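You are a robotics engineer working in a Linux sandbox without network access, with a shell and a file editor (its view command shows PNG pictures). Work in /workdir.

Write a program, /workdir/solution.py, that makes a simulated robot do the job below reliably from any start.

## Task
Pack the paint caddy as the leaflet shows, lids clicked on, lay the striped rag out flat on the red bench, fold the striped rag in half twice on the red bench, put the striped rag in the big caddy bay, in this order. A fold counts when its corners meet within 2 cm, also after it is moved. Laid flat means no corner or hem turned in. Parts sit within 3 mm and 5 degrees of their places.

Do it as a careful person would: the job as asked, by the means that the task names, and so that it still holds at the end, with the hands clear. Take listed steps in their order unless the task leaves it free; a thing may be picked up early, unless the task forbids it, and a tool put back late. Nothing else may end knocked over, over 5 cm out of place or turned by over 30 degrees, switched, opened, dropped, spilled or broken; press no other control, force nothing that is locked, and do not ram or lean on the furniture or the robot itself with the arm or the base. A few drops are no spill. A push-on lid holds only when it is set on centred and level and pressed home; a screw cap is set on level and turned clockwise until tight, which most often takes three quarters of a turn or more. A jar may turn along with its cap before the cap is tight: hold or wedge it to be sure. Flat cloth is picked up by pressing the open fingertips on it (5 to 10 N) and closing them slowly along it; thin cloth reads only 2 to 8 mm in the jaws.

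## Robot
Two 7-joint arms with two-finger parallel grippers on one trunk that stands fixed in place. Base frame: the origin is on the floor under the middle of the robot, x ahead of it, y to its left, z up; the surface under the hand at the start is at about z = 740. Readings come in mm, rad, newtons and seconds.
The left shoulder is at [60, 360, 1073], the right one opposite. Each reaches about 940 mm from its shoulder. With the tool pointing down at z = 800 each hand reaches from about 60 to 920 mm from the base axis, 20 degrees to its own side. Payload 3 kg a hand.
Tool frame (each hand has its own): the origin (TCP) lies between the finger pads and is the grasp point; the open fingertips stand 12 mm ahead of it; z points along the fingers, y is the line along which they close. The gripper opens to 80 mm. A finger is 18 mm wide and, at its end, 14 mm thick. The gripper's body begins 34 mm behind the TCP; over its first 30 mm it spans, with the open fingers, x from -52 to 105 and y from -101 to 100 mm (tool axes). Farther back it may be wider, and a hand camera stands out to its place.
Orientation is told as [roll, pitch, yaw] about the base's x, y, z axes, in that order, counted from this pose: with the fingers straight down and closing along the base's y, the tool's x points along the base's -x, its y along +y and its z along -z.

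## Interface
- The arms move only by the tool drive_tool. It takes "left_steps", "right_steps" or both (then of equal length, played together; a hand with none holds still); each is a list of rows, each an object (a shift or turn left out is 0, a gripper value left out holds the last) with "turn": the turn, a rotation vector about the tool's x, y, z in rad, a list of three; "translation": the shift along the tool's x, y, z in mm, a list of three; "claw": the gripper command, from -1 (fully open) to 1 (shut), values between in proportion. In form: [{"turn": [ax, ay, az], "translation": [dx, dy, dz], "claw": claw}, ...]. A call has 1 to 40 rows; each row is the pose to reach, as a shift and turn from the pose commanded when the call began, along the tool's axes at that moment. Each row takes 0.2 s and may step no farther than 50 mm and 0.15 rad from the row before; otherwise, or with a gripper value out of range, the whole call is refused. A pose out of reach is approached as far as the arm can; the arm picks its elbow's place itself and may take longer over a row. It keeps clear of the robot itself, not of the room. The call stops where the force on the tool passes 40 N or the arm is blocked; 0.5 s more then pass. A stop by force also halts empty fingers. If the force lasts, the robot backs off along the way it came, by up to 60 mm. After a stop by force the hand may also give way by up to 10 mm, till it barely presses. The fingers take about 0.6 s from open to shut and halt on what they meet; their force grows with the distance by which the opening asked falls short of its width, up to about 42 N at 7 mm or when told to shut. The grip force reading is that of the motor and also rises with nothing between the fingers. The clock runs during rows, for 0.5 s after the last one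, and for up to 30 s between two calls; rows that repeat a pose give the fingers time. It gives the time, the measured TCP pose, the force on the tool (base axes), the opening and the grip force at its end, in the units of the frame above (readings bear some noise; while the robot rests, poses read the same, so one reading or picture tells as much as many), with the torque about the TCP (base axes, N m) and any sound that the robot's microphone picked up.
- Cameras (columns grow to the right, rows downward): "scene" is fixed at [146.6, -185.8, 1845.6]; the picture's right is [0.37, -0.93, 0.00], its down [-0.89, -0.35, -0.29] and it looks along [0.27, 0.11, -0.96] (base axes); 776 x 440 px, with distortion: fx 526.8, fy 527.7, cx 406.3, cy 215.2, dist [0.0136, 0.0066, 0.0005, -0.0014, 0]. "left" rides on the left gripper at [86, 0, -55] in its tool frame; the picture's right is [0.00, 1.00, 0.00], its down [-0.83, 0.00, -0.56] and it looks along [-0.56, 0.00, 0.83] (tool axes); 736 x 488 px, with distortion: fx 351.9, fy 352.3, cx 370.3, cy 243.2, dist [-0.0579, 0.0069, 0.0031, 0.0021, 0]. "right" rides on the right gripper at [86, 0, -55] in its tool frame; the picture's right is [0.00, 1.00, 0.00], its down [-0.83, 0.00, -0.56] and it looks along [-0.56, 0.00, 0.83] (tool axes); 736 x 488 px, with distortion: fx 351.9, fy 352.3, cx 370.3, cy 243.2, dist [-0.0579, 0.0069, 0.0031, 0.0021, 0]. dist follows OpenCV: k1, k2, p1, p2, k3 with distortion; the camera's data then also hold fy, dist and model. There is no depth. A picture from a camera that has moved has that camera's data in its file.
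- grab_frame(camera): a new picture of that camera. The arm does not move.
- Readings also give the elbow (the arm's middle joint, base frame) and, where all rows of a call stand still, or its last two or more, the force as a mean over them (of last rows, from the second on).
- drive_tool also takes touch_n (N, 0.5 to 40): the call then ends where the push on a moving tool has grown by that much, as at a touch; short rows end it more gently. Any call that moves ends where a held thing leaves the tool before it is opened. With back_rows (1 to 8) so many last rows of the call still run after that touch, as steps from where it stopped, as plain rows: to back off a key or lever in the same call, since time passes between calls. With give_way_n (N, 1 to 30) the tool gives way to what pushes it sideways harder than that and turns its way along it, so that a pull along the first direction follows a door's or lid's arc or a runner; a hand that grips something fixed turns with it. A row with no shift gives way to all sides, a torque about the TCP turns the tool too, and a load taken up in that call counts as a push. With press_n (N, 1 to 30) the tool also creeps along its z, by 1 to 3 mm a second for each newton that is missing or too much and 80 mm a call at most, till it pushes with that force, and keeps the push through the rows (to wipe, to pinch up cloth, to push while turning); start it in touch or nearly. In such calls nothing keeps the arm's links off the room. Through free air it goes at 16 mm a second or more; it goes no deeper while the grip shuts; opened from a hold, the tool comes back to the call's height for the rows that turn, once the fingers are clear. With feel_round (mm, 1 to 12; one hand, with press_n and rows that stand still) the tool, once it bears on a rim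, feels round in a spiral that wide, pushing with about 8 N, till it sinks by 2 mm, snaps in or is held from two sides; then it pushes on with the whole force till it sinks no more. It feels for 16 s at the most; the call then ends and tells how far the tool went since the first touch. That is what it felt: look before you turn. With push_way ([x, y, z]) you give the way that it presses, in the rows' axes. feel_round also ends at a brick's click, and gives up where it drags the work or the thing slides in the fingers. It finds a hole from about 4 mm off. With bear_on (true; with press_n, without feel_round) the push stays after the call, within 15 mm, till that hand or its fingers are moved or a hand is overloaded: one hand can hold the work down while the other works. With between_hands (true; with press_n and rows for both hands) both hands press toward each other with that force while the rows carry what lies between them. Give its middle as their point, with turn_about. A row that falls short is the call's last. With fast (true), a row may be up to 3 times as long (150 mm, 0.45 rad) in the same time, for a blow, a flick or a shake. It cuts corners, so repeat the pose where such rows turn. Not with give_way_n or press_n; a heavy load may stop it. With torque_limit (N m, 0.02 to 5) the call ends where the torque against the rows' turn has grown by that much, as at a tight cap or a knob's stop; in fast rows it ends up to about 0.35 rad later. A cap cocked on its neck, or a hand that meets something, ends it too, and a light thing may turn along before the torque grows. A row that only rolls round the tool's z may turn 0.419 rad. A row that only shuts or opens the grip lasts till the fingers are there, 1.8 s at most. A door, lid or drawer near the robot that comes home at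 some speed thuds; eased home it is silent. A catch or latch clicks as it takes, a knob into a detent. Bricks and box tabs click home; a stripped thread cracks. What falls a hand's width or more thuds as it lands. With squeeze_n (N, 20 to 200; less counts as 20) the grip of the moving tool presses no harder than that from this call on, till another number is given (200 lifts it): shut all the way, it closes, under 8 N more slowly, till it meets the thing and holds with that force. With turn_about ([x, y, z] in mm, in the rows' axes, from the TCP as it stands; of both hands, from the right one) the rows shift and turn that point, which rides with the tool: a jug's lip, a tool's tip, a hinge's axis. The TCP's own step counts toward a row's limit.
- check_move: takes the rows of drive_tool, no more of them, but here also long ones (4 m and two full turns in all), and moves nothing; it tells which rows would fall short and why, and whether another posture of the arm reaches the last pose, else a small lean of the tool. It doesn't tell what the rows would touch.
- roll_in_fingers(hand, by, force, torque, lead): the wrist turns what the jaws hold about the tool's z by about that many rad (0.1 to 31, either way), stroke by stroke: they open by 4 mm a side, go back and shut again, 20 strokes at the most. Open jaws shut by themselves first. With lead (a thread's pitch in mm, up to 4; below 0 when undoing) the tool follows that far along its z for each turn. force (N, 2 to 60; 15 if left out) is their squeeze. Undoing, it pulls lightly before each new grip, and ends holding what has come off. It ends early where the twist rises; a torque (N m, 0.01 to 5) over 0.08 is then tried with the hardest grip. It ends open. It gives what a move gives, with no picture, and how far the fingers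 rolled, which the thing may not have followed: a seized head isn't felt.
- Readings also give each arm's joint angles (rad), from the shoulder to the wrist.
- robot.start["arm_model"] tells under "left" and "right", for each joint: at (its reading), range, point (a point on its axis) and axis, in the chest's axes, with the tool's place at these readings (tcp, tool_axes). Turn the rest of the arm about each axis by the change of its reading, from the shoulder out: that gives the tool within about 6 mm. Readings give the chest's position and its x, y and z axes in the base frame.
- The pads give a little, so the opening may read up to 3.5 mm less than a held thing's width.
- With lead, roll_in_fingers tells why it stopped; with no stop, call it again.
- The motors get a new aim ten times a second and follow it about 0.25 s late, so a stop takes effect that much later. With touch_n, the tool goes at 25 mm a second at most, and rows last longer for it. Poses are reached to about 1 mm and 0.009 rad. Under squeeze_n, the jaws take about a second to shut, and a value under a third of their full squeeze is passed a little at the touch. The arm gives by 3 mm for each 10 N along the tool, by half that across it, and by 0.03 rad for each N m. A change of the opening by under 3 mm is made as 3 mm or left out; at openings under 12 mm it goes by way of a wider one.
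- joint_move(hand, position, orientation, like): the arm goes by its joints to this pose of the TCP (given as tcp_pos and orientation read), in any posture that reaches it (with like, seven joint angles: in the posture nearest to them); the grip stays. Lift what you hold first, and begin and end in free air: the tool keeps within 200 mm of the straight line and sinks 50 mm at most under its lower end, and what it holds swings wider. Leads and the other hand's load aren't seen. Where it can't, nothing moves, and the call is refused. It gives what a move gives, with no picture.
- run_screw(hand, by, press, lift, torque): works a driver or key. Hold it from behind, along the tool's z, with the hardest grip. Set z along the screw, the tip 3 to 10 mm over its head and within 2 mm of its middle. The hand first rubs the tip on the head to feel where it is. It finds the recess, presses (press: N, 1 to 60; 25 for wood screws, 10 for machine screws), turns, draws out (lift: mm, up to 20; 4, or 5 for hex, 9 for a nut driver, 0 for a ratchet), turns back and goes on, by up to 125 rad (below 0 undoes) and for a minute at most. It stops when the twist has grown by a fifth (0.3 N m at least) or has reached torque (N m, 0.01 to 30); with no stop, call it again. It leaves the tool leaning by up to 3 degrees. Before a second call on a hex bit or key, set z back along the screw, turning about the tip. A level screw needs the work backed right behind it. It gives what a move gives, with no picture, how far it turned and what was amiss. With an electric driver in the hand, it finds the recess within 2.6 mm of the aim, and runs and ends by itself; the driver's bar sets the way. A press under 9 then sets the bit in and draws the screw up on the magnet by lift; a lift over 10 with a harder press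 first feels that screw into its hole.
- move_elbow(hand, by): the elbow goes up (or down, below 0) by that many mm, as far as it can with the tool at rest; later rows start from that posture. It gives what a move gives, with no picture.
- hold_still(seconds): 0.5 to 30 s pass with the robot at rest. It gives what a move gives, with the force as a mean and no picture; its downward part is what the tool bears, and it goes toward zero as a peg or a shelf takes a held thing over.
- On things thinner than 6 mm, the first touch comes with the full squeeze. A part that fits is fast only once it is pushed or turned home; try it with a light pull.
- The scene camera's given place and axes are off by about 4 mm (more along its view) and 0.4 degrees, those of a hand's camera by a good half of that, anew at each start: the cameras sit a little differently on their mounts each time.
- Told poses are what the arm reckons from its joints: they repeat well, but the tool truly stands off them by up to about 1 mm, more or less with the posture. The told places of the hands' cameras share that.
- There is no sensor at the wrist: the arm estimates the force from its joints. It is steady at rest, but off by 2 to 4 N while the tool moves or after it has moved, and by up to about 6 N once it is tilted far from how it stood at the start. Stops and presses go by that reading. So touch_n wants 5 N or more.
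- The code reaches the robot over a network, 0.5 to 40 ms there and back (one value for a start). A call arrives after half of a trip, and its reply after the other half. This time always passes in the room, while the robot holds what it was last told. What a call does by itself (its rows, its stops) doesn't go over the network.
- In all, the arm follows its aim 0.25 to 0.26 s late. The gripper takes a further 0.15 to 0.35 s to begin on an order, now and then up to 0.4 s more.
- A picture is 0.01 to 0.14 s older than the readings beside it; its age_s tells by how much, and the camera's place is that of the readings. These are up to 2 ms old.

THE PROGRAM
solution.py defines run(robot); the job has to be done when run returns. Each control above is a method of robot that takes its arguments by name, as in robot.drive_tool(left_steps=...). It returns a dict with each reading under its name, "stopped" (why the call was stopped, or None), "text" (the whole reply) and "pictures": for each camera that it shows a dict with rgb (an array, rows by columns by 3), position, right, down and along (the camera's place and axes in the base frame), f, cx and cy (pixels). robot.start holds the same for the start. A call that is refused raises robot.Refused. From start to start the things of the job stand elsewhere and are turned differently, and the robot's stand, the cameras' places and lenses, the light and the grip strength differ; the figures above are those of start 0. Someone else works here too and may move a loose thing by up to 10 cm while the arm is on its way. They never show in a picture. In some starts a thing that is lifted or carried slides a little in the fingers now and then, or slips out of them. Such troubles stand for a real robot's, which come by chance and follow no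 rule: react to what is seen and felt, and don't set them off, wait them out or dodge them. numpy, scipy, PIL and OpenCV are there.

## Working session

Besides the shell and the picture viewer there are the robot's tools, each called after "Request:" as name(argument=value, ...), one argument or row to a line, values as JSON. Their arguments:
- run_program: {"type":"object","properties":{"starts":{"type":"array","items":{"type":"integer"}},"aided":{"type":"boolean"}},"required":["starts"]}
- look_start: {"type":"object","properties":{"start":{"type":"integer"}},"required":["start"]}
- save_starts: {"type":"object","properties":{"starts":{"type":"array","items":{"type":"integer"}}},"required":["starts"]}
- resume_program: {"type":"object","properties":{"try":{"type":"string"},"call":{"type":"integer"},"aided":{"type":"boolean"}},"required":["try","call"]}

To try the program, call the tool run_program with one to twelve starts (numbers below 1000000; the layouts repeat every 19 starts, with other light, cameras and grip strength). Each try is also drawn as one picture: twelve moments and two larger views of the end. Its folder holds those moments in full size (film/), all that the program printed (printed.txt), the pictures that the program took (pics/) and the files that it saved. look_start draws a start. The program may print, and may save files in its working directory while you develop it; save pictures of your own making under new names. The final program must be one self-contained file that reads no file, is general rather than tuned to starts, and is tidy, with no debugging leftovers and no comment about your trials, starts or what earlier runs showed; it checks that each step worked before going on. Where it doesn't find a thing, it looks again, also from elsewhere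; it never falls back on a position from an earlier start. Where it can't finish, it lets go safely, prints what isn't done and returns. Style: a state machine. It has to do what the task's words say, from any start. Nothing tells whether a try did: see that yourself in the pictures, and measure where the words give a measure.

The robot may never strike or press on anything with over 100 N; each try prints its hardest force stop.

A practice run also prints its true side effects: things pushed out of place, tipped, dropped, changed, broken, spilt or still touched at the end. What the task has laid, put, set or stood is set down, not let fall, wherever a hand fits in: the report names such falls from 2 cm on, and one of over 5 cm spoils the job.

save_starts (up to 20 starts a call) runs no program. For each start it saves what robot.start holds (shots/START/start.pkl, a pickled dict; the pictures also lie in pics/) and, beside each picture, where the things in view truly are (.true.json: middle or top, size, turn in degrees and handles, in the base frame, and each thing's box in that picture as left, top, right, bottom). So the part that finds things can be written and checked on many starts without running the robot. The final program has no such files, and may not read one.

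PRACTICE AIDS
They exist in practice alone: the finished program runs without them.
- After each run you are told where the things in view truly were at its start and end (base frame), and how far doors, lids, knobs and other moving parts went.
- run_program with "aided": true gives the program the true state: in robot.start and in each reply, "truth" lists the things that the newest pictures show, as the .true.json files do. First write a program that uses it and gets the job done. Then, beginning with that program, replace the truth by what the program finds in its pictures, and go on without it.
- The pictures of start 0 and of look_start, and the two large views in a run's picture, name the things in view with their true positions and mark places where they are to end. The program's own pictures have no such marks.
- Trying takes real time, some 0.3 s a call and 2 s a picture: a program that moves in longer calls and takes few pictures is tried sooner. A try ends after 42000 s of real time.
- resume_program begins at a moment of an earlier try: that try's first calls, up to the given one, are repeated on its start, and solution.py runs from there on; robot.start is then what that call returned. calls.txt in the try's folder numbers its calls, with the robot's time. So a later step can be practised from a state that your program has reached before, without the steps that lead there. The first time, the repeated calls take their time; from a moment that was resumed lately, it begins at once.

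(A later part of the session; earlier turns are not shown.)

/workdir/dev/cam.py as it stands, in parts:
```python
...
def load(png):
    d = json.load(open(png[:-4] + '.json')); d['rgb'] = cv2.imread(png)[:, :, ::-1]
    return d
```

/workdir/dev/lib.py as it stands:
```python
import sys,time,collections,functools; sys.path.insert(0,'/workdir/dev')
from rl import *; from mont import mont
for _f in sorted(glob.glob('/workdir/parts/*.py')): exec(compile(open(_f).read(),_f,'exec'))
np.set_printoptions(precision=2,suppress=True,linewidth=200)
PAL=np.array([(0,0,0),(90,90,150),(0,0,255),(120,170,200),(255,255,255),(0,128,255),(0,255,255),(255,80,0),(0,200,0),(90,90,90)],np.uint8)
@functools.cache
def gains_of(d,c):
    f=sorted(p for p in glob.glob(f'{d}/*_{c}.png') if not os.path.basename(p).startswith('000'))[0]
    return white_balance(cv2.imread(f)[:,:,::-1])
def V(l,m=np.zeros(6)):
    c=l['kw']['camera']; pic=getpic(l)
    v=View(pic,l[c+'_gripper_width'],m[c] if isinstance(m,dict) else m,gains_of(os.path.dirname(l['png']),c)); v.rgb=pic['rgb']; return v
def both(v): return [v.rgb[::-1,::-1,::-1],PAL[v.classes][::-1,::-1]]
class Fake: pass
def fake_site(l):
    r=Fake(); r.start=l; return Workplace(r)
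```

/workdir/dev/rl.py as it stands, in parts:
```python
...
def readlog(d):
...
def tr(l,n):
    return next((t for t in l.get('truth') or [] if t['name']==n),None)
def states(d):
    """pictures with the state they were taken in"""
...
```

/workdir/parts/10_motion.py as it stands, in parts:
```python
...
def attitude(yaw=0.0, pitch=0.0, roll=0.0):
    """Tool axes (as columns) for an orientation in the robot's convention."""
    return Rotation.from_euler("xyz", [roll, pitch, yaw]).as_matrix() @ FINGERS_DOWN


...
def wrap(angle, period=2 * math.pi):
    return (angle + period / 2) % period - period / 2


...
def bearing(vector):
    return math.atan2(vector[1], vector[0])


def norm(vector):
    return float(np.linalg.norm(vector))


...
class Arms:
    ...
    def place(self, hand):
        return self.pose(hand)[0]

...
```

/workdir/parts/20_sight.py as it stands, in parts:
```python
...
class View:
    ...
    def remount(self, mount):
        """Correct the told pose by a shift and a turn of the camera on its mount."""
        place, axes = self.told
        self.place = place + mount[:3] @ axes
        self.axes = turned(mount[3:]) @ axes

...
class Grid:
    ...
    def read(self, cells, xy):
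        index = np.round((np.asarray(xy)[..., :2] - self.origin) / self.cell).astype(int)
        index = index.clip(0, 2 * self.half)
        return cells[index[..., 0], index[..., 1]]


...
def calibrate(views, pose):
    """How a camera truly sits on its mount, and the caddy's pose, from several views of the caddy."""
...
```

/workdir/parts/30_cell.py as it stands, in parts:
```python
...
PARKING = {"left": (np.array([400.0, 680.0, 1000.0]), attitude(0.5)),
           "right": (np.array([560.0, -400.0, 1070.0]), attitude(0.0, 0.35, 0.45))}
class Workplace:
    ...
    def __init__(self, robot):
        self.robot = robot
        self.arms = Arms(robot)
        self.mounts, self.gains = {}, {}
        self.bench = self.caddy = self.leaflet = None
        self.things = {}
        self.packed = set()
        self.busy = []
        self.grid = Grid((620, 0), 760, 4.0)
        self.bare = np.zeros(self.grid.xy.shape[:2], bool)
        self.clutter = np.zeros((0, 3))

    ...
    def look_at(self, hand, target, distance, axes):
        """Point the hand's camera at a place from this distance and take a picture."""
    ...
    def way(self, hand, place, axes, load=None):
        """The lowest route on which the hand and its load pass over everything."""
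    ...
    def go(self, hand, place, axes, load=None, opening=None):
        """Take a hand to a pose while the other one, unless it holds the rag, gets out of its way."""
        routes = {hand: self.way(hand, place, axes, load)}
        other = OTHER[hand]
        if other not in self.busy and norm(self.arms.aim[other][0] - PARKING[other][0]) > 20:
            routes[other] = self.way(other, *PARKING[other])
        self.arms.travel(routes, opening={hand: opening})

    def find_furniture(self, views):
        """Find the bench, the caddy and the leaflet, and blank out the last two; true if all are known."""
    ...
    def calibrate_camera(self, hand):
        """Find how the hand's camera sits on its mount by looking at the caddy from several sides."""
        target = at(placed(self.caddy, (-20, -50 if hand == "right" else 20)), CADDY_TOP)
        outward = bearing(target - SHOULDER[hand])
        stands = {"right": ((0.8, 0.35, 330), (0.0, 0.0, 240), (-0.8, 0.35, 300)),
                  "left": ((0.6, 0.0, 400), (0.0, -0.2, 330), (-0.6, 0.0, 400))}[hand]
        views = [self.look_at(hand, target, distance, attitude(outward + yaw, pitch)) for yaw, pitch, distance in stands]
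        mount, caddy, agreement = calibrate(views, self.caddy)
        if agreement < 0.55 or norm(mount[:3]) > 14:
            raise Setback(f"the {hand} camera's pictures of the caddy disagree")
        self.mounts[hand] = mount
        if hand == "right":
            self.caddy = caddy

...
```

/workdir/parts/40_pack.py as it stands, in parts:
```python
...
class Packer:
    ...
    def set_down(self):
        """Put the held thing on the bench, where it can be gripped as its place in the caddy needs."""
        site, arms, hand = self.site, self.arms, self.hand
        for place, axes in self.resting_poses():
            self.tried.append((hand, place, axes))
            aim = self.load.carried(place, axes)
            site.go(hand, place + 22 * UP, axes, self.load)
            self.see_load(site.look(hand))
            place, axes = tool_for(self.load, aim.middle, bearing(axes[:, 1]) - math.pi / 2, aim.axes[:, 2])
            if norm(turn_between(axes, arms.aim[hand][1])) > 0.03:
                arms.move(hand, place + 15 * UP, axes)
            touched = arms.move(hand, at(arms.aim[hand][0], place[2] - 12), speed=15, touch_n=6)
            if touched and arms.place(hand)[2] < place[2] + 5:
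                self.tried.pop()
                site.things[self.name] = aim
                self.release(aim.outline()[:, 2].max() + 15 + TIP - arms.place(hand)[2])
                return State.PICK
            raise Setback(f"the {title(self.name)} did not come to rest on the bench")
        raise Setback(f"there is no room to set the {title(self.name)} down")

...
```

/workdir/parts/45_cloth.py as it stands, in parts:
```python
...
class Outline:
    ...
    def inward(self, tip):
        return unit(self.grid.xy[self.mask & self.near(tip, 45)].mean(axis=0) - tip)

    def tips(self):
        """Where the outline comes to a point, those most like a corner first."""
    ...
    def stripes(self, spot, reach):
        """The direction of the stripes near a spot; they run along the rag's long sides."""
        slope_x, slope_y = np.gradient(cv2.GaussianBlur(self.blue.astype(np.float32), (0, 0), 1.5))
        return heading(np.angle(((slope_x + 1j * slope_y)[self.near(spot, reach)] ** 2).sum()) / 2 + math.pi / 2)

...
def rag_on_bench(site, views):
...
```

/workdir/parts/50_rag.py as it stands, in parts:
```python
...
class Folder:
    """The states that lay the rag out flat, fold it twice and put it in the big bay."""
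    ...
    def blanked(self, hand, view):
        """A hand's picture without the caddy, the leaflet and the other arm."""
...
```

View /workdir/view/m.png

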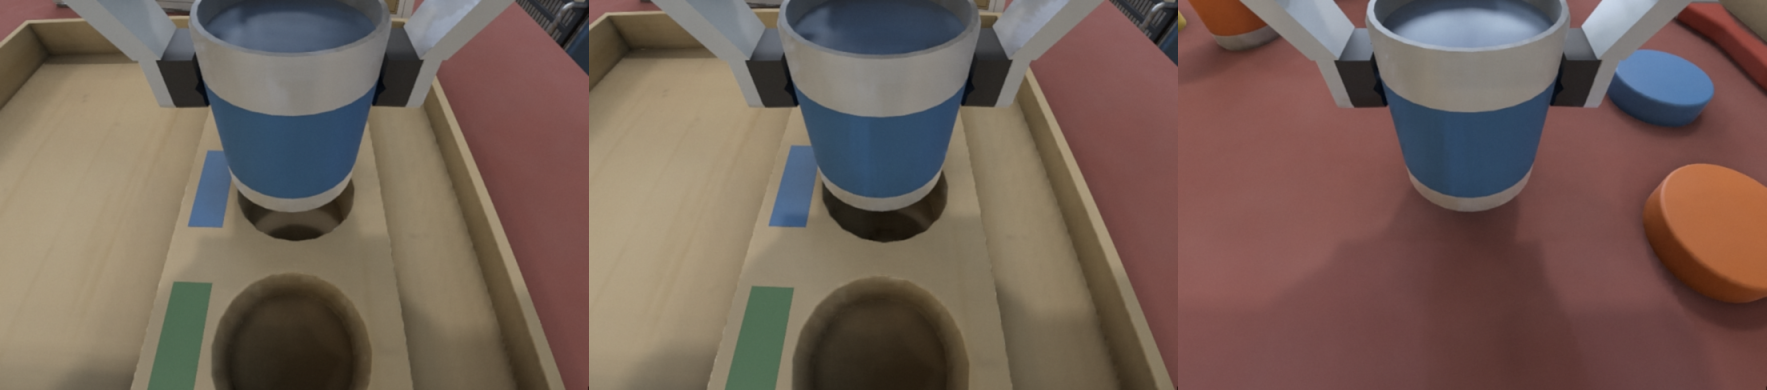

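```bash
cd /workdir/dev; sed -n '/^def edge_line/,/^class Thing/p' ../parts/20_sight.py; sed -n '/def edges_near/,/^class Grid/p' ../parts/20_sight.py; cat > t_cal.py <<'E'
from lib import *
import pickle
def data(d):
    G=[l for l in readlog(d) if l['call']=='grab_frame']
    site=fake_site(G[0]); site.find_furniture([V(l) for l in G[:4]])
    t=tr(G[3],'paint caddy'); true=np.array([*t['centre'][:2],math.radians(t['yaw']+90)])
    return site.caddy,true,G[4:7]
if __name__=='__main__':
  for d in sorted(sum([glob.glob('/workdir/runs/'+a) for a in sys.argv[1:]],[])):
    f=d+'/cal.pkl'
    if not os.path.exists(f): pickle.dump(data(d),open(f,'wb'))
    c0,true,G=pickle.load(open(f,'rb'))
    m,c,a=calibrate([V(l) for l in G],c0)
    k=np.array([1,1,57.3])
    print(d[-3:],'start',(c0-true)*k,'end',(c-true)*k,'mount',m[:3],m[3:]*57.3,round(a,2))
E
python3 t_cal.py '023_*'
```

```text
def edge_line(start, end, z, gap):
    """Rows of (x, y, z, normal x, normal y) along a straight edge."""
    start, end = np.array(start, float), np.array(end, float)
    count = max(int(norm(end - start) / gap), 1)
    along = unit(end - start)
    return [(*(start + (end - start) * (k + 0.5) / count), z, along[1], -along[0]) for k in range(count)]


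def edge_box(x0, x1, y0, y1, z, gap):
    corners = [(x0, y0), (x1, y0), (x1, y1), (x0, y1)]
    return [row for k in range(4) for row in edge_line(corners[k - 1], corners[k], z, gap)]


def caddy_edges():
    rows = edge_box(-142, 142, -167, 167, CADDY_TOP, 9) + edge_box(-136, 136, -23, 161, CADDY_TOP, 12)
    rows += edge_box(-136, 136, -161, -115, CADDY_TOP, 12)
    for x, y in HOLES.values():
        rows += edge_box(x - 22, x + 22, -44.5, -29.5, CADDY_TOP, 5)
        rows += [(*((x, y) + 27.2 * heading(a)), CADDY_TOP, *heading(a)) for a in np.arange(24) * math.pi / 12]
    return np.array(rows)


def brush_edges():
    """Edges of the brush, their heights counted from its middle."""
    rows = edge_line((25, -15), (25, 15), 6.5, 2.5) + edge_line((58, -15), (58, 15), 8.0, 2.5)
    for side in (np.array([1, 1]), np.array([1, -1])):
        for start, end in zip(BRUSH_SIDE, BRUSH_SIDE[1:]):
            rows += edge_line(start * side, end * side, 5.0, 6)
    return np.array(rows)


CADDY_EDGES, BRUSH_EDGES = caddy_edges(), brush_edges()


def trace_edges(view, pose, edges, reach, blockers=()):
    """The model's edge points that show in a picture, and the pixels where they show."""
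    normals = placed(np.array([0, 0, pose[2]]), np.column_stack([edges[:, 3:], np.zeros(len(edges))]))
    points, usable = view.edges_near(placed(pose, edges[:, :3]), normals, reach)
    for thing in blockers:
        usable &= ~thing.covers(view.place, points - view.place, 4.0)
    return edges[usable], view.project(points[usable])


def edge_errors(view, pose, edges, pixels):
    if not len(edges):
        return np.zeros(0)
    seen = within(pose, view.onto(pixels, edges[:, 2]))
    return ((seen[:, :2] - edges[:, :2]) * edges[:, 3:]).sum(axis=1)


def fit_edges(view, pose, edges, blockers=()):
    """Refine a pose (x, y, yaw) on edges; also tells how many points bear it out along x and y."""
    start = pose
    for reach in (3.5, 2.5):
        found, pixels = trace_edges(view, pose, edges, reach, blockers)
        pose = least_squares(
            lambda p: np.concatenate([edge_errors(view, p, found, pixels), (p - start) * (0.1, 0.1, 10)]),
            pose, loss="soft_l1" if reach > 3 else "cauchy", f_scale=0.4, x_scale=(1, 1, 0.01)).x
    agreeing = found[abs(edge_errors(view, pose, found, pixels)) < 0.8]
    return pose, (agreeing[:, 3:] ** 2).sum(axis=0), len(agreeing) / max(len(found), 1)


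def calibrate(views, pose):
    """How a camera truly sits on its mount, and the caddy's pose, from several views of the caddy."""
    def errors(values):
        parts = [values[3:6] / 4, values[6:] / 0.01]
        for view, (found, pixels) in zip(views, traces):
            view.remount(values[3:])
            parts.append(edge_errors(view, values[:3], found, pixels))
        return np.concatenate(parts)

    values = np.concatenate([pose, np.zeros(6)])
    yaws = pose[2] + np.radians(np.arange(-2, 2.1, 0.5))
    guesses = [match_pattern([view], CADDY_PATTERN, CADDY_TOP, pose, 14, yaws, 1.0)[0] for view in views]
    guesses = [fit_edges(view, guess, CADDY_EDGES)[0] for view, guess in zip(views, guesses)]
    for reach, loss in ((3.5, "soft_l1"), (3.0, "cauchy"), (2.5, "cauchy")):
        traces = [trace_edges(view, guess, CADDY_EDGES, reach) for view, guess in zip(views, guesses)]
        values = least_squares(errors, values, loss=loss, f_scale=0.4,
                               x_scale=(1, 1, 0.01, 1, 1, 1, 0.005, 0.005, 0.005)).x
        left = errors(values)[6:]
        guesses = [values[:3]] * len(views)
    return values[3:], values[:3], float(np.mean(abs(left) < 0.8)) if len(left) > 200 else 0.0


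# ---------------------------------------------------------------- pots and lids

SIZES = {"pot": (26.0, 62.0), "lid": (29.0, 15.0)}
POT_BAND = (-19.0, 16.5)
GLARED = {GREEN: [WHITE], BLUE: [WHITE], YELLOW: [WHITE, WOOD], ORANGE: [WHITE, UNKNOWN]}
TINTED = {GREEN: [], BLUE: [], YELLOW: [WOOD, UNKNOWN], ORANGE: [WOOD, UNKNOWN]}
BLANK, PAINTED, GLOSSY, PLAIN, RING = range(5)


class Thing:
    def edges_near(self, points, normals, reach):
        """The sharpest change of colour along the normal of each point, and whether there is one."""
        offsets = np.linspace(-reach, reach, 25)
        lines = points[:, None] + normals[:, None] * offsets[:, None]
        colours = np.log(self.colours_at(lines) + 0.03)
        slope = np.linalg.norm(ndimage.gaussian_filter1d(colours, 1.2, axis=1, order=1, mode="nearest"), axis=2)
        peak = slope.argmax(axis=1).clip(1, len(offsets) - 2)
        before, top, after = (slope[np.arange(len(points)), peak + k] for k in (-1, 0, 1))
        found = (self.classes_at(lines) != HIDDEN).all(axis=1) & (peak > 2) & (peak < len(offsets) - 3)
        found &= top / (offsets[1] - offsets[0]) > 0.05
        fine = peak + 0.5 * (after - before) / np.maximum(2 * top - before - after, 1e-6)
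        return points + normals * np.interp(fine, np.arange(len(offsets)), offsets)[:, None], found


class Grid:
t38 start [ 2. -2.  0.] end [ 1.07 -0.32  0.12] mount [ 0.24  0.49 -6.22] [ 0.07 -0.39 -0.12] 0.95
t39 start [2.  3.  0.5] end [-0.46  0.   -0.14] mount [-0.8  -2.76 -5.14] [ 0.12  0.23 -0.59] 0.93
t40 start [3. 1. 0.] end [1.07 0.42 0.11] mount [-2.99  0.3  -0.31] [-0.25 -0.35 -0.16] 0.89
t41 start [-2.  1.  0.] end [ 0.71  0.7  -0.2 ] mount [-1.65 -0.41  0.68] [ 0.33 -0.13 -0.19] 0.98
t43 start [-1. -1.  0.] end [-0.05 -0.61 -0.13] mount [ 0.71 -1.14 -4.32] [ 0.18 -0.07  0.05] 0.89
t45 start [-2.   1.  -0.5] end [-0.23  1.11 -0.35] mount [ 1.7  -0.87  0.96] [ 0.14  0.15 -0.01] 0.95
t46 start [-3. -2.  0.] end [-0.58  1.23  0.09] mount [-0.13 -1.65 -2.04] [ 0.34 -0.36  0.09] 0.89
t50 start [ 0. -1.  0.] end [0.62 0.48 0.29] mount [0.44 1.01 0.06] [-0.12 -0.17  0.17] 0.94
t51 start [-1.  -1.   0.5] end [1.01 0.56 0.23] mount [ 0.97  0.96 -4.28] [ 0.01  0.03 -0.07] 0.96
t54 start [2.  1.  0.5] end [-0.18  3.61  1.57] mount [-0.97 -0.03  1.42] [-0.01 -0.55  1.24] 0.66
t55 start [1. 2. 0.] end [ 1.8   1.56 -0.66] mount [ 2.36 -0.19  1.43] [-0.1   0.26 -0.32] 0.94
t56 start [0. 1. 0.] end [-0.41  0.29  0.07] mount [-0.59 -0.35 -2.15] [ 0.02 -0.09 -0.03] 0.9
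```

```bash
cd /workdir; python3 - <<'E'
p='parts/20_sight.py'; s=open(p).read()
s=s.replace('''def calibrate(views, pose):
    """How a camera truly sits on its mount, and the caddy's pose, from several views of the caddy."""
''','''def calibrate(views, pose, depth):
    """How a camera truly sits on its mount, and the caddy's pose, from several views of the caddy.

    The search begins with the camera shifted by a depth along its view.
    """
''')
s=s.replace('''    values = np.concatenate([pose, np.zeros(6)])
    yaws''','''    values = np.array([*pose, 0, 0, depth, 0, 0, 0])
    for view in views:
        view.remount(values[3:])
    yaws''')
s=s.replace('for reach, loss in ((3.5, "soft_l1"), (3.0, "cauchy"), (2.5, "cauchy")):','for reach, loss in ((3.5, "soft_l1"), (3.5, "soft_l1"), (3.0, "cauchy"), (2.5, "cauchy")):')
open(p,'w').write(s)
p='dev/t_cal.py'; s=open(p).read()
s=s.replace("m,c,a=calibrate([V(l) for l in G],c0)","vs=[V(l) for l in G]; t=time.time(); R=[calibrate(vs,c0,dd) for dd in (-6,0,6)]; m,c,a=max(R,key=lambda r:r[2]); print([round(r[2],2) for r in R],round(time.time()-t,1),end=' ')")
open(p,'w').write(s)
E
cd dev; python3 t_cal.py '023_*'; sed -n '/def remount/,/def _classify/p' ../parts/20_sight.py; sed -n '/def fit_lid/,/def recover/p' ../parts/40_pack.py
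```

```text
[0.96, 0.95, 0.95] 1.0 t38 start [ 2. -2.  0.] end [ 1.05 -0.31  0.13] mount [ 0.24  0.43 -6.23] [ 0.08 -0.39 -0.11] 0.96
[0.92, 0.92, 0.88] 1.0 t39 start [2.  3.  0.5] end [-0.47 -0.   -0.15] mount [-0.81 -2.77 -5.14] [ 0.12  0.23 -0.6 ] 0.92
[0.89, 0.89, 0.89] 1.1 t40 start [3. 1. 0.] end [1.07 0.44 0.12] mount [-3.02  0.34 -0.29] [-0.26 -0.35 -0.16] 0.89
[0.97, 0.98, 0.98] 1.2 t41 start [-2.  1.  0.] end [ 0.69  0.72 -0.18] mount [-1.65 -0.4   0.67] [ 0.33 -0.13 -0.17] 0.98
[0.88, 0.88, 0.86] 1.0 t43 start [-1. -1.  0.] end [-0.07 -0.62 -0.11] mount [ 0.64 -1.19 -4.31] [ 0.19 -0.08  0.07] 0.88
[0.95, 0.95, 0.95] 1.1 t45 start [-2.   1.  -0.5] end [-0.24  1.11 -0.36] mount [ 1.72 -0.9   0.94] [ 0.15  0.16 -0.02] 0.95
[0.89, 0.88, 0.89] 1.1 t46 start [-3. -2.  0.] end [-0.58  1.22  0.11] mount [-0.23 -1.7  -2.03] [ 0.35 -0.37  0.1 ] 0.89
[0.94, 0.95, 0.95] 1.0 t50 start [ 0. -1.  0.] end [0.6  0.48 0.31] mount [0.44 0.95 0.05] [-0.11 -0.17  0.2 ] 0.95
[0.96, 0.96, 0.79] 1.2 t51 start [-1.  -1.   0.5] end [1.02 0.56 0.23] mount [ 0.99  0.96 -4.29] [ 0.01  0.03 -0.06] 0.96
[0.72, 0.64, 0.92] 1.1 t54 start [2.  1.  0.5] end [ 0.65  0.77 -0.14] mount [ 0.17  1.12 10.76] [-0.12  0.08 -0.43] 0.92
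[0.92, 0.94, 0.94] 0.9 t55 start [1. 2. 0.] end [ 1.8   1.56 -0.66] mount [ 2.39 -0.17  1.43] [-0.11  0.26 -0.32] 0.94
[0.9, 0.9, 0.91] 1.0 t56 start [0. 1. 0.] end [-0.64  0.36  0.31] mount [-0.75 -0.44 -2.11] [ 0.03 -0.12  0.21] 0.91
    def remount(self, mount):
        """Correct the told pose by a shift and a turn of the camera on its mount."""
        place, axes = self.told
        self.place = place + mount[:3] @ axes
        self.axes = turned(mount[3:]) @ axes

    def _classify(self):
    def fit_lid(self):
        arms = self.arms
        arms.heard = ""
        for attempt, offset in enumerate(SPIRAL):
            if attempt == 2:
                self.find_caddy_again()
            place, axes = self.bring_over(24, offset)
            above = self.lower(place, axes, 16, 6)
            if above < -6:
                raise Setback(f"there is no pot under the {title(self.name)}")
            for force in (16, 30) if above < 6.5 else ():
                if not self.clicked():
                    arms.jaws(["right"], [None] * 3, press_n=force)
            if self.clicked():
                state = self.packed()
                self.release(40)
                return state
        raise Setback(f"the {title(self.name)} does not click on")

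    def clicked(self):
        return "snap" in self.arms.heard or "click" in self.arms.heard

    def lay_brush(self):
        """The fingers are wider than the slot, so they let go with their tips at its rim."""
        place, axes = self.bring_over(38)
        rim = CADDY_TOP + 0.5 - lowest_of_hand(place, axes, GRIP_WIDTH["brush"])
        self.lower(place + UP * (rim + 8), axes, 2, 6)
        self.release(50)
        return State.TRIM_BRUSH

    def trim_brush(self):
        """Measure how the brush lies in its slot, and slide it to its place under a fingertip."""
        site, arms = self.site, self.arms
        site.things.pop(self.name, None)
        self.doubtful.add(self.name)
        for _ in range(6):
            goal = site.goal(self.name)
            view = site.look_at("right", goal.middle + goal.axes @ (25, 15, 0), 270, attitude(site.caddy[2], 0.5))
            if not site.confirm_caddy(view):
                self.find_caddy_again()
                continue
            pose, score = match_pattern([view], BRUSH_PATTERN, goal.middle[2] + 6, goal.middle, 36,
                                        site.caddy[2] + np.radians(np.arange(-8, 8.1, 0.5)), 1.0)
            pose, _, agreement = fit_edges(view, pose, BRUSH_EDGES + [0, 0, goal.middle[2], 0, 0])
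            off, skew = within(site.caddy, pose[:2]) - SLOT_MIDDLE, wrap(pose[2] - site.caddy[2])
            if score < 0.6 or agreement < 0.4 or abs(off[1]) > 9:
                raise Setback("the brush does not lie in its slot")
            if norm(off) < 1.9 and abs(skew) < math.radians(2.5):
                return self.packed()
            lengthwise = abs(off[0]) > max(abs(off[1]), 40 * abs(skew))
            spot = 42.0 if lengthwise or abs(off[1] + 42 * skew) > 0.6 * abs(off[1] - 68 * skew) else -68.0
            shift = goal.axes @ ((-off[0], 0, 0) if lengthwise else (0, -off[1] - spot * skew, 0))
            axes = attitude(site.caddy[2], self.leans_at_goal(("lid", "green" if spot < 0 else "yellow"))[0])
            place = at(placed(pose, (spot, 0)), CADDY_TOP) - TIP * axes[:, 2]
            site.go("right", place + 14 * UP, axes, opening=0)
            arms.move("right", place - 8 * UP, touch_n=5)
            arms.move("right", arms.aim["right"][0] + shift + 0.4 * unit(shift), speed=10, press_n=5)
            arms.move("right", arms.aim["right"][0] + 50 * UP)
        raise Setback("the brush does not come to its place")

    def is_in_place(self, view, name):
        goal = self.site.goal(name)
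        seen, agreement = goal.snapped(view, shifts(1, *LEVEL), CADDY_TOP + 2)
        return agreement > 0.35 and norm(seen.middle - goal.middle) < 3.5

    def packed(self):
        self.site.packed.add(self.name)
        self.site.things.pop(self.name, None)
        self.doubtful.discard(self.name)
        self.tried.clear()
        return State.CHOOSE

    def check_caddy(self):
        site = self.site
        view = site.look_at("right", at(placed(site.caddy, (30, -60)), CADDY_TOP), 340, attitude(site.caddy[2], 0.45))
        if not site.confirm_caddy(view):
            raise Setback("the caddy has moved")
        amiss = {("lid", paint) for paint in PAINTS if not self.is_in_place(view, ("lid", paint))}
        if amiss:
            raise Setback("not seen in place: " + ", ".join(map(title, amiss)))
        return State.READ_RAG

    def recover(self):
```

```bash
cd /workdir; python3 - <<'E'
p='parts/30_cell.py'; s=open(p).read()
s=s.replace('''        mount, caddy, agreement = calibrate(views, self.caddy)
        if agreement < 0.55 or norm(mount[:3]) > 14:
''','''        mount, caddy, agreement = max((calibrate(views, self.caddy, depth) for depth in range(-12, 13, 6)),
                                      key=lambda fit: fit[2])
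        if agreement < 0.76 - 0.08 * self.doubts or norm(mount[:3]) > 22:
            self.doubts += 1
''')
s=s.replace('''        self.mounts, self.gains = {}, {}
''','''        self.mounts, self.gains, self.doubts = {}, {}, 0
''')
s=s.replace('''        views = [self.look_at(hand, target, distance, attitude(outward + yaw, pitch)) for yaw, pitch, distance in stands]
''','''        views = [self.look_at(hand, target, distance + 25 * self.doubts, attitude(outward + yaw, pitch))
                 for yaw, pitch, distance in stands]
''')
s=s.replace('''        if other not in self.busy and norm(self.arms.aim[other][0] - PARKING[other][0]) > 20:
            routes[other] = self.way(other, *PARKING[other])
''','''        aside, facing = PARKING[other]
        aside = aside + (0, SIDE[other] * max(420 - SIDE[other] * (aside - place)[1], 0), 0)
        if other not in self.busy and norm(self.arms.aim[other][0] - aside) > 20:
            routes[other] = self.way(other, aside, facing)
''')
open(p,'w').write(s)
p='parts/40_pack.py'; s=open(p).read()
s=s.replace("if touched and arms.place(hand)[2] < place[2] + 5:","if touched and arms.place(hand)[2] < place[2] + min(5 * len(self.tried), 14):")
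open(p,'w').write(s)
E
cd dev; cat t_rag2.py | head -20; cat > t_a.py <<'E'
from lib import *
import pickle
def site_of(d):
    f=d+'/site.pkl'
    G=[l for l in readlog(d) if l['call']=='grab_frame']
    site=fake_site(G[0])
    if not os.path.exists(f):
        site.find_furniture([V(l) for l in G[:4]]); pickle.dump((site.bench,site.caddy,site.leaflet),open(f,'wb'))
    site.bench,site.caddy,site.leaflet=pickle.load(open(f,'rb')); return site
for d in sorted(glob.glob('/workdir/runs/023_*')):
    S=states(d); site=site_of(d); F=Folder(site)
    for k,(st,l) in enumerate(S):
        if st.startswith('SPAN') and l['kw']['camera']=='left' and l['left_gripper_width']>70:
            site.arms.reading=l; o=rag_on_bench(site,[F.blanked('left',V(l))]); held=np.array(l['right_tcp_pos'][:2])
            c=np.array(tr(l,'striped rag')['own_corners'],float)[:,:2]
            f=lambda p:(round(norm(p-held)),round(math.degrees(bearing(p-held))))
            print(d[-2:],l['n'],'true',sorted(map(f,c)),'tips',[(*f(p),round(abs(math.degrees(wrap(bearing(o.stripes(p+30*o.inward(p),45))-bearing(p-held),math.pi))))) for p in o.tips()])
E
python3 t_a.py
```

```text
from lib import *
M={'right': np.array([-2.45, 1.81, 1.15, -3.16e-03, -5.5e-03, -1.19e-03]), 'left': np.array([1.43, .44, 1.94, -3.18e-03, 1.4e-03, -5.04e-03])}
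ims=[]
for r in ('008','009','010','011','014','016','022'):
    L=[l for l in readlog(f'/workdir/runs/{r}_start9') if 'png' in l and l['kw']['camera']!='scene']
    for l in L:
        h=l['kw']['camera']
        if l[h+'_tcp_pos'][2]<900 or l[h+'_gripper_width']<70 or abs(l[h+'_orientation'][1]-.35)>.02 or abs(l[h+'_orientation'][0])>.1: continue
        site=fake_site(l); site.bench = np.array([670., -75, 0]); site.caddy = np.array([515., -349, 0]); site.leaflet = np.array([682., -428, 0])
        f=Folder(site); pic=getpic(l)
        v=View(pic,l[h+'_gripper_width'],M[h],white_balance(pic['rgb'])); t=tr(l,'striped rag')
        o=rag_in_bay(site,v) if t['centre'][1]<-200 else rag_on_bench(site,[f.blanked(h,v)])
        c=o.corners()
        print(r,round(o.area/420/300,2),round(o.cut.mean(),2),side_lengths(c).round().tolist(),o.gaps(c).round(),c.round().astype(int).tolist(),np.array(t['own_corners']).astype(int).tolist(),t['lies_open'])
        im=(np.clip(v.colours_at(o.grid.level(743)),0,1)*255).astype(np.uint8)[...,::-1].copy()
        ix=lambda p:tuple(int(k) for k in np.round((p-o.grid.origin)/o.grid.cell)[::-1])
        for p,k in zip(o.points,o.cut): im[ix(p)[::-1]]=(255,0,255) if k else (0,255,0)
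        j,i=ix(o.middle); i=max(i,125);j=max(j,125); ims.append(im[i-125:i+125,j-125:j+125][::-1,::-1])
mont(ims,'/workdir/view/a.png',6,1.0)
38 238 true [(15, -85), (233, 17), (410, 47), (478, 79)] tips [(234, 17, 90), (410, 47, 6), (248, 35, 29)]
39 244 true [(12, -154), (252, 35), (411, 54), (424, 92)] tips [(408, 54, 8), (248, 34, 89)]
40 250 true [(28, -93), (253, 26), (295, 74), (479, 83)] tips [(287, 27, 88), (255, 19, 84)]
40 287 true [(12, -72), (238, 86), (264, 28), (467, 90)] tips [(265, 28, 88)]
41 320 true [(17, -77), (234, 37), (403, 54), (411, 94)] tips [(229, 36, 88), (399, 53, 8)]
45 280 true [(16, -128), (259, 35), (271, 58), (389, 90)] tips [(253, 35, 88)]
45 317 true [(14, -120), (117, 29), (398, 50), (437, 90)] tips [(107, 22, 50), (394, 50, 10), (50, -20, 72)]
46 338 true [(17, -64), (246, 150), (397, 123), (442, 84)] tips [(440, 83, 33), (244, 150, 88), (397, 123, 0), (445, 89, 27), (445, 89, 27)]
50 281 true [(16, -81), (256, 142), (324, 104), (438, 77)] tips [(462, 74, 36), (251, 142, 89), (435, 85, 40)]
50 320 true [(13, -95), (180, 133), (340, 116), (409, 77)] tips [(422, 74, 34), (203, 141, 89), (375, 75, 37), (340, 115, 5)]
50 357 true [(6, -122), (192, 75), (242, 33), (454, 89)] tips [(238, 30, 84)]
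51 295 true [(14, -70), (256, 144), (389, 99), (437, 86)] tips [(459, 83, 38), (387, 99, 26), (251, 145, 88), (432, 74, 31)]
55 405 true [(3, -131), (220, 19), (350, 59), (433, 85)] tips [(434, 86, 12), (351, 60, 1), (248, 21, 89), (215, 12, 82)]
55 442 true [(9, -69), (216, 164), (394, 114), (478, 103)] tips [(430, 90, 23), (477, 104, 38), (397, 114, 41), (216, 168, 89)]
55 491 true [(17, -120), (247, 30), (399, 59), (481, 91)] tips [(245, 31, 89), (392, 58, 2)]
55 580 true [(17, -84), (223, 34), (412, 56), (468, 90)] tips [(411, 57, 4), (220, 35, 52)]
```

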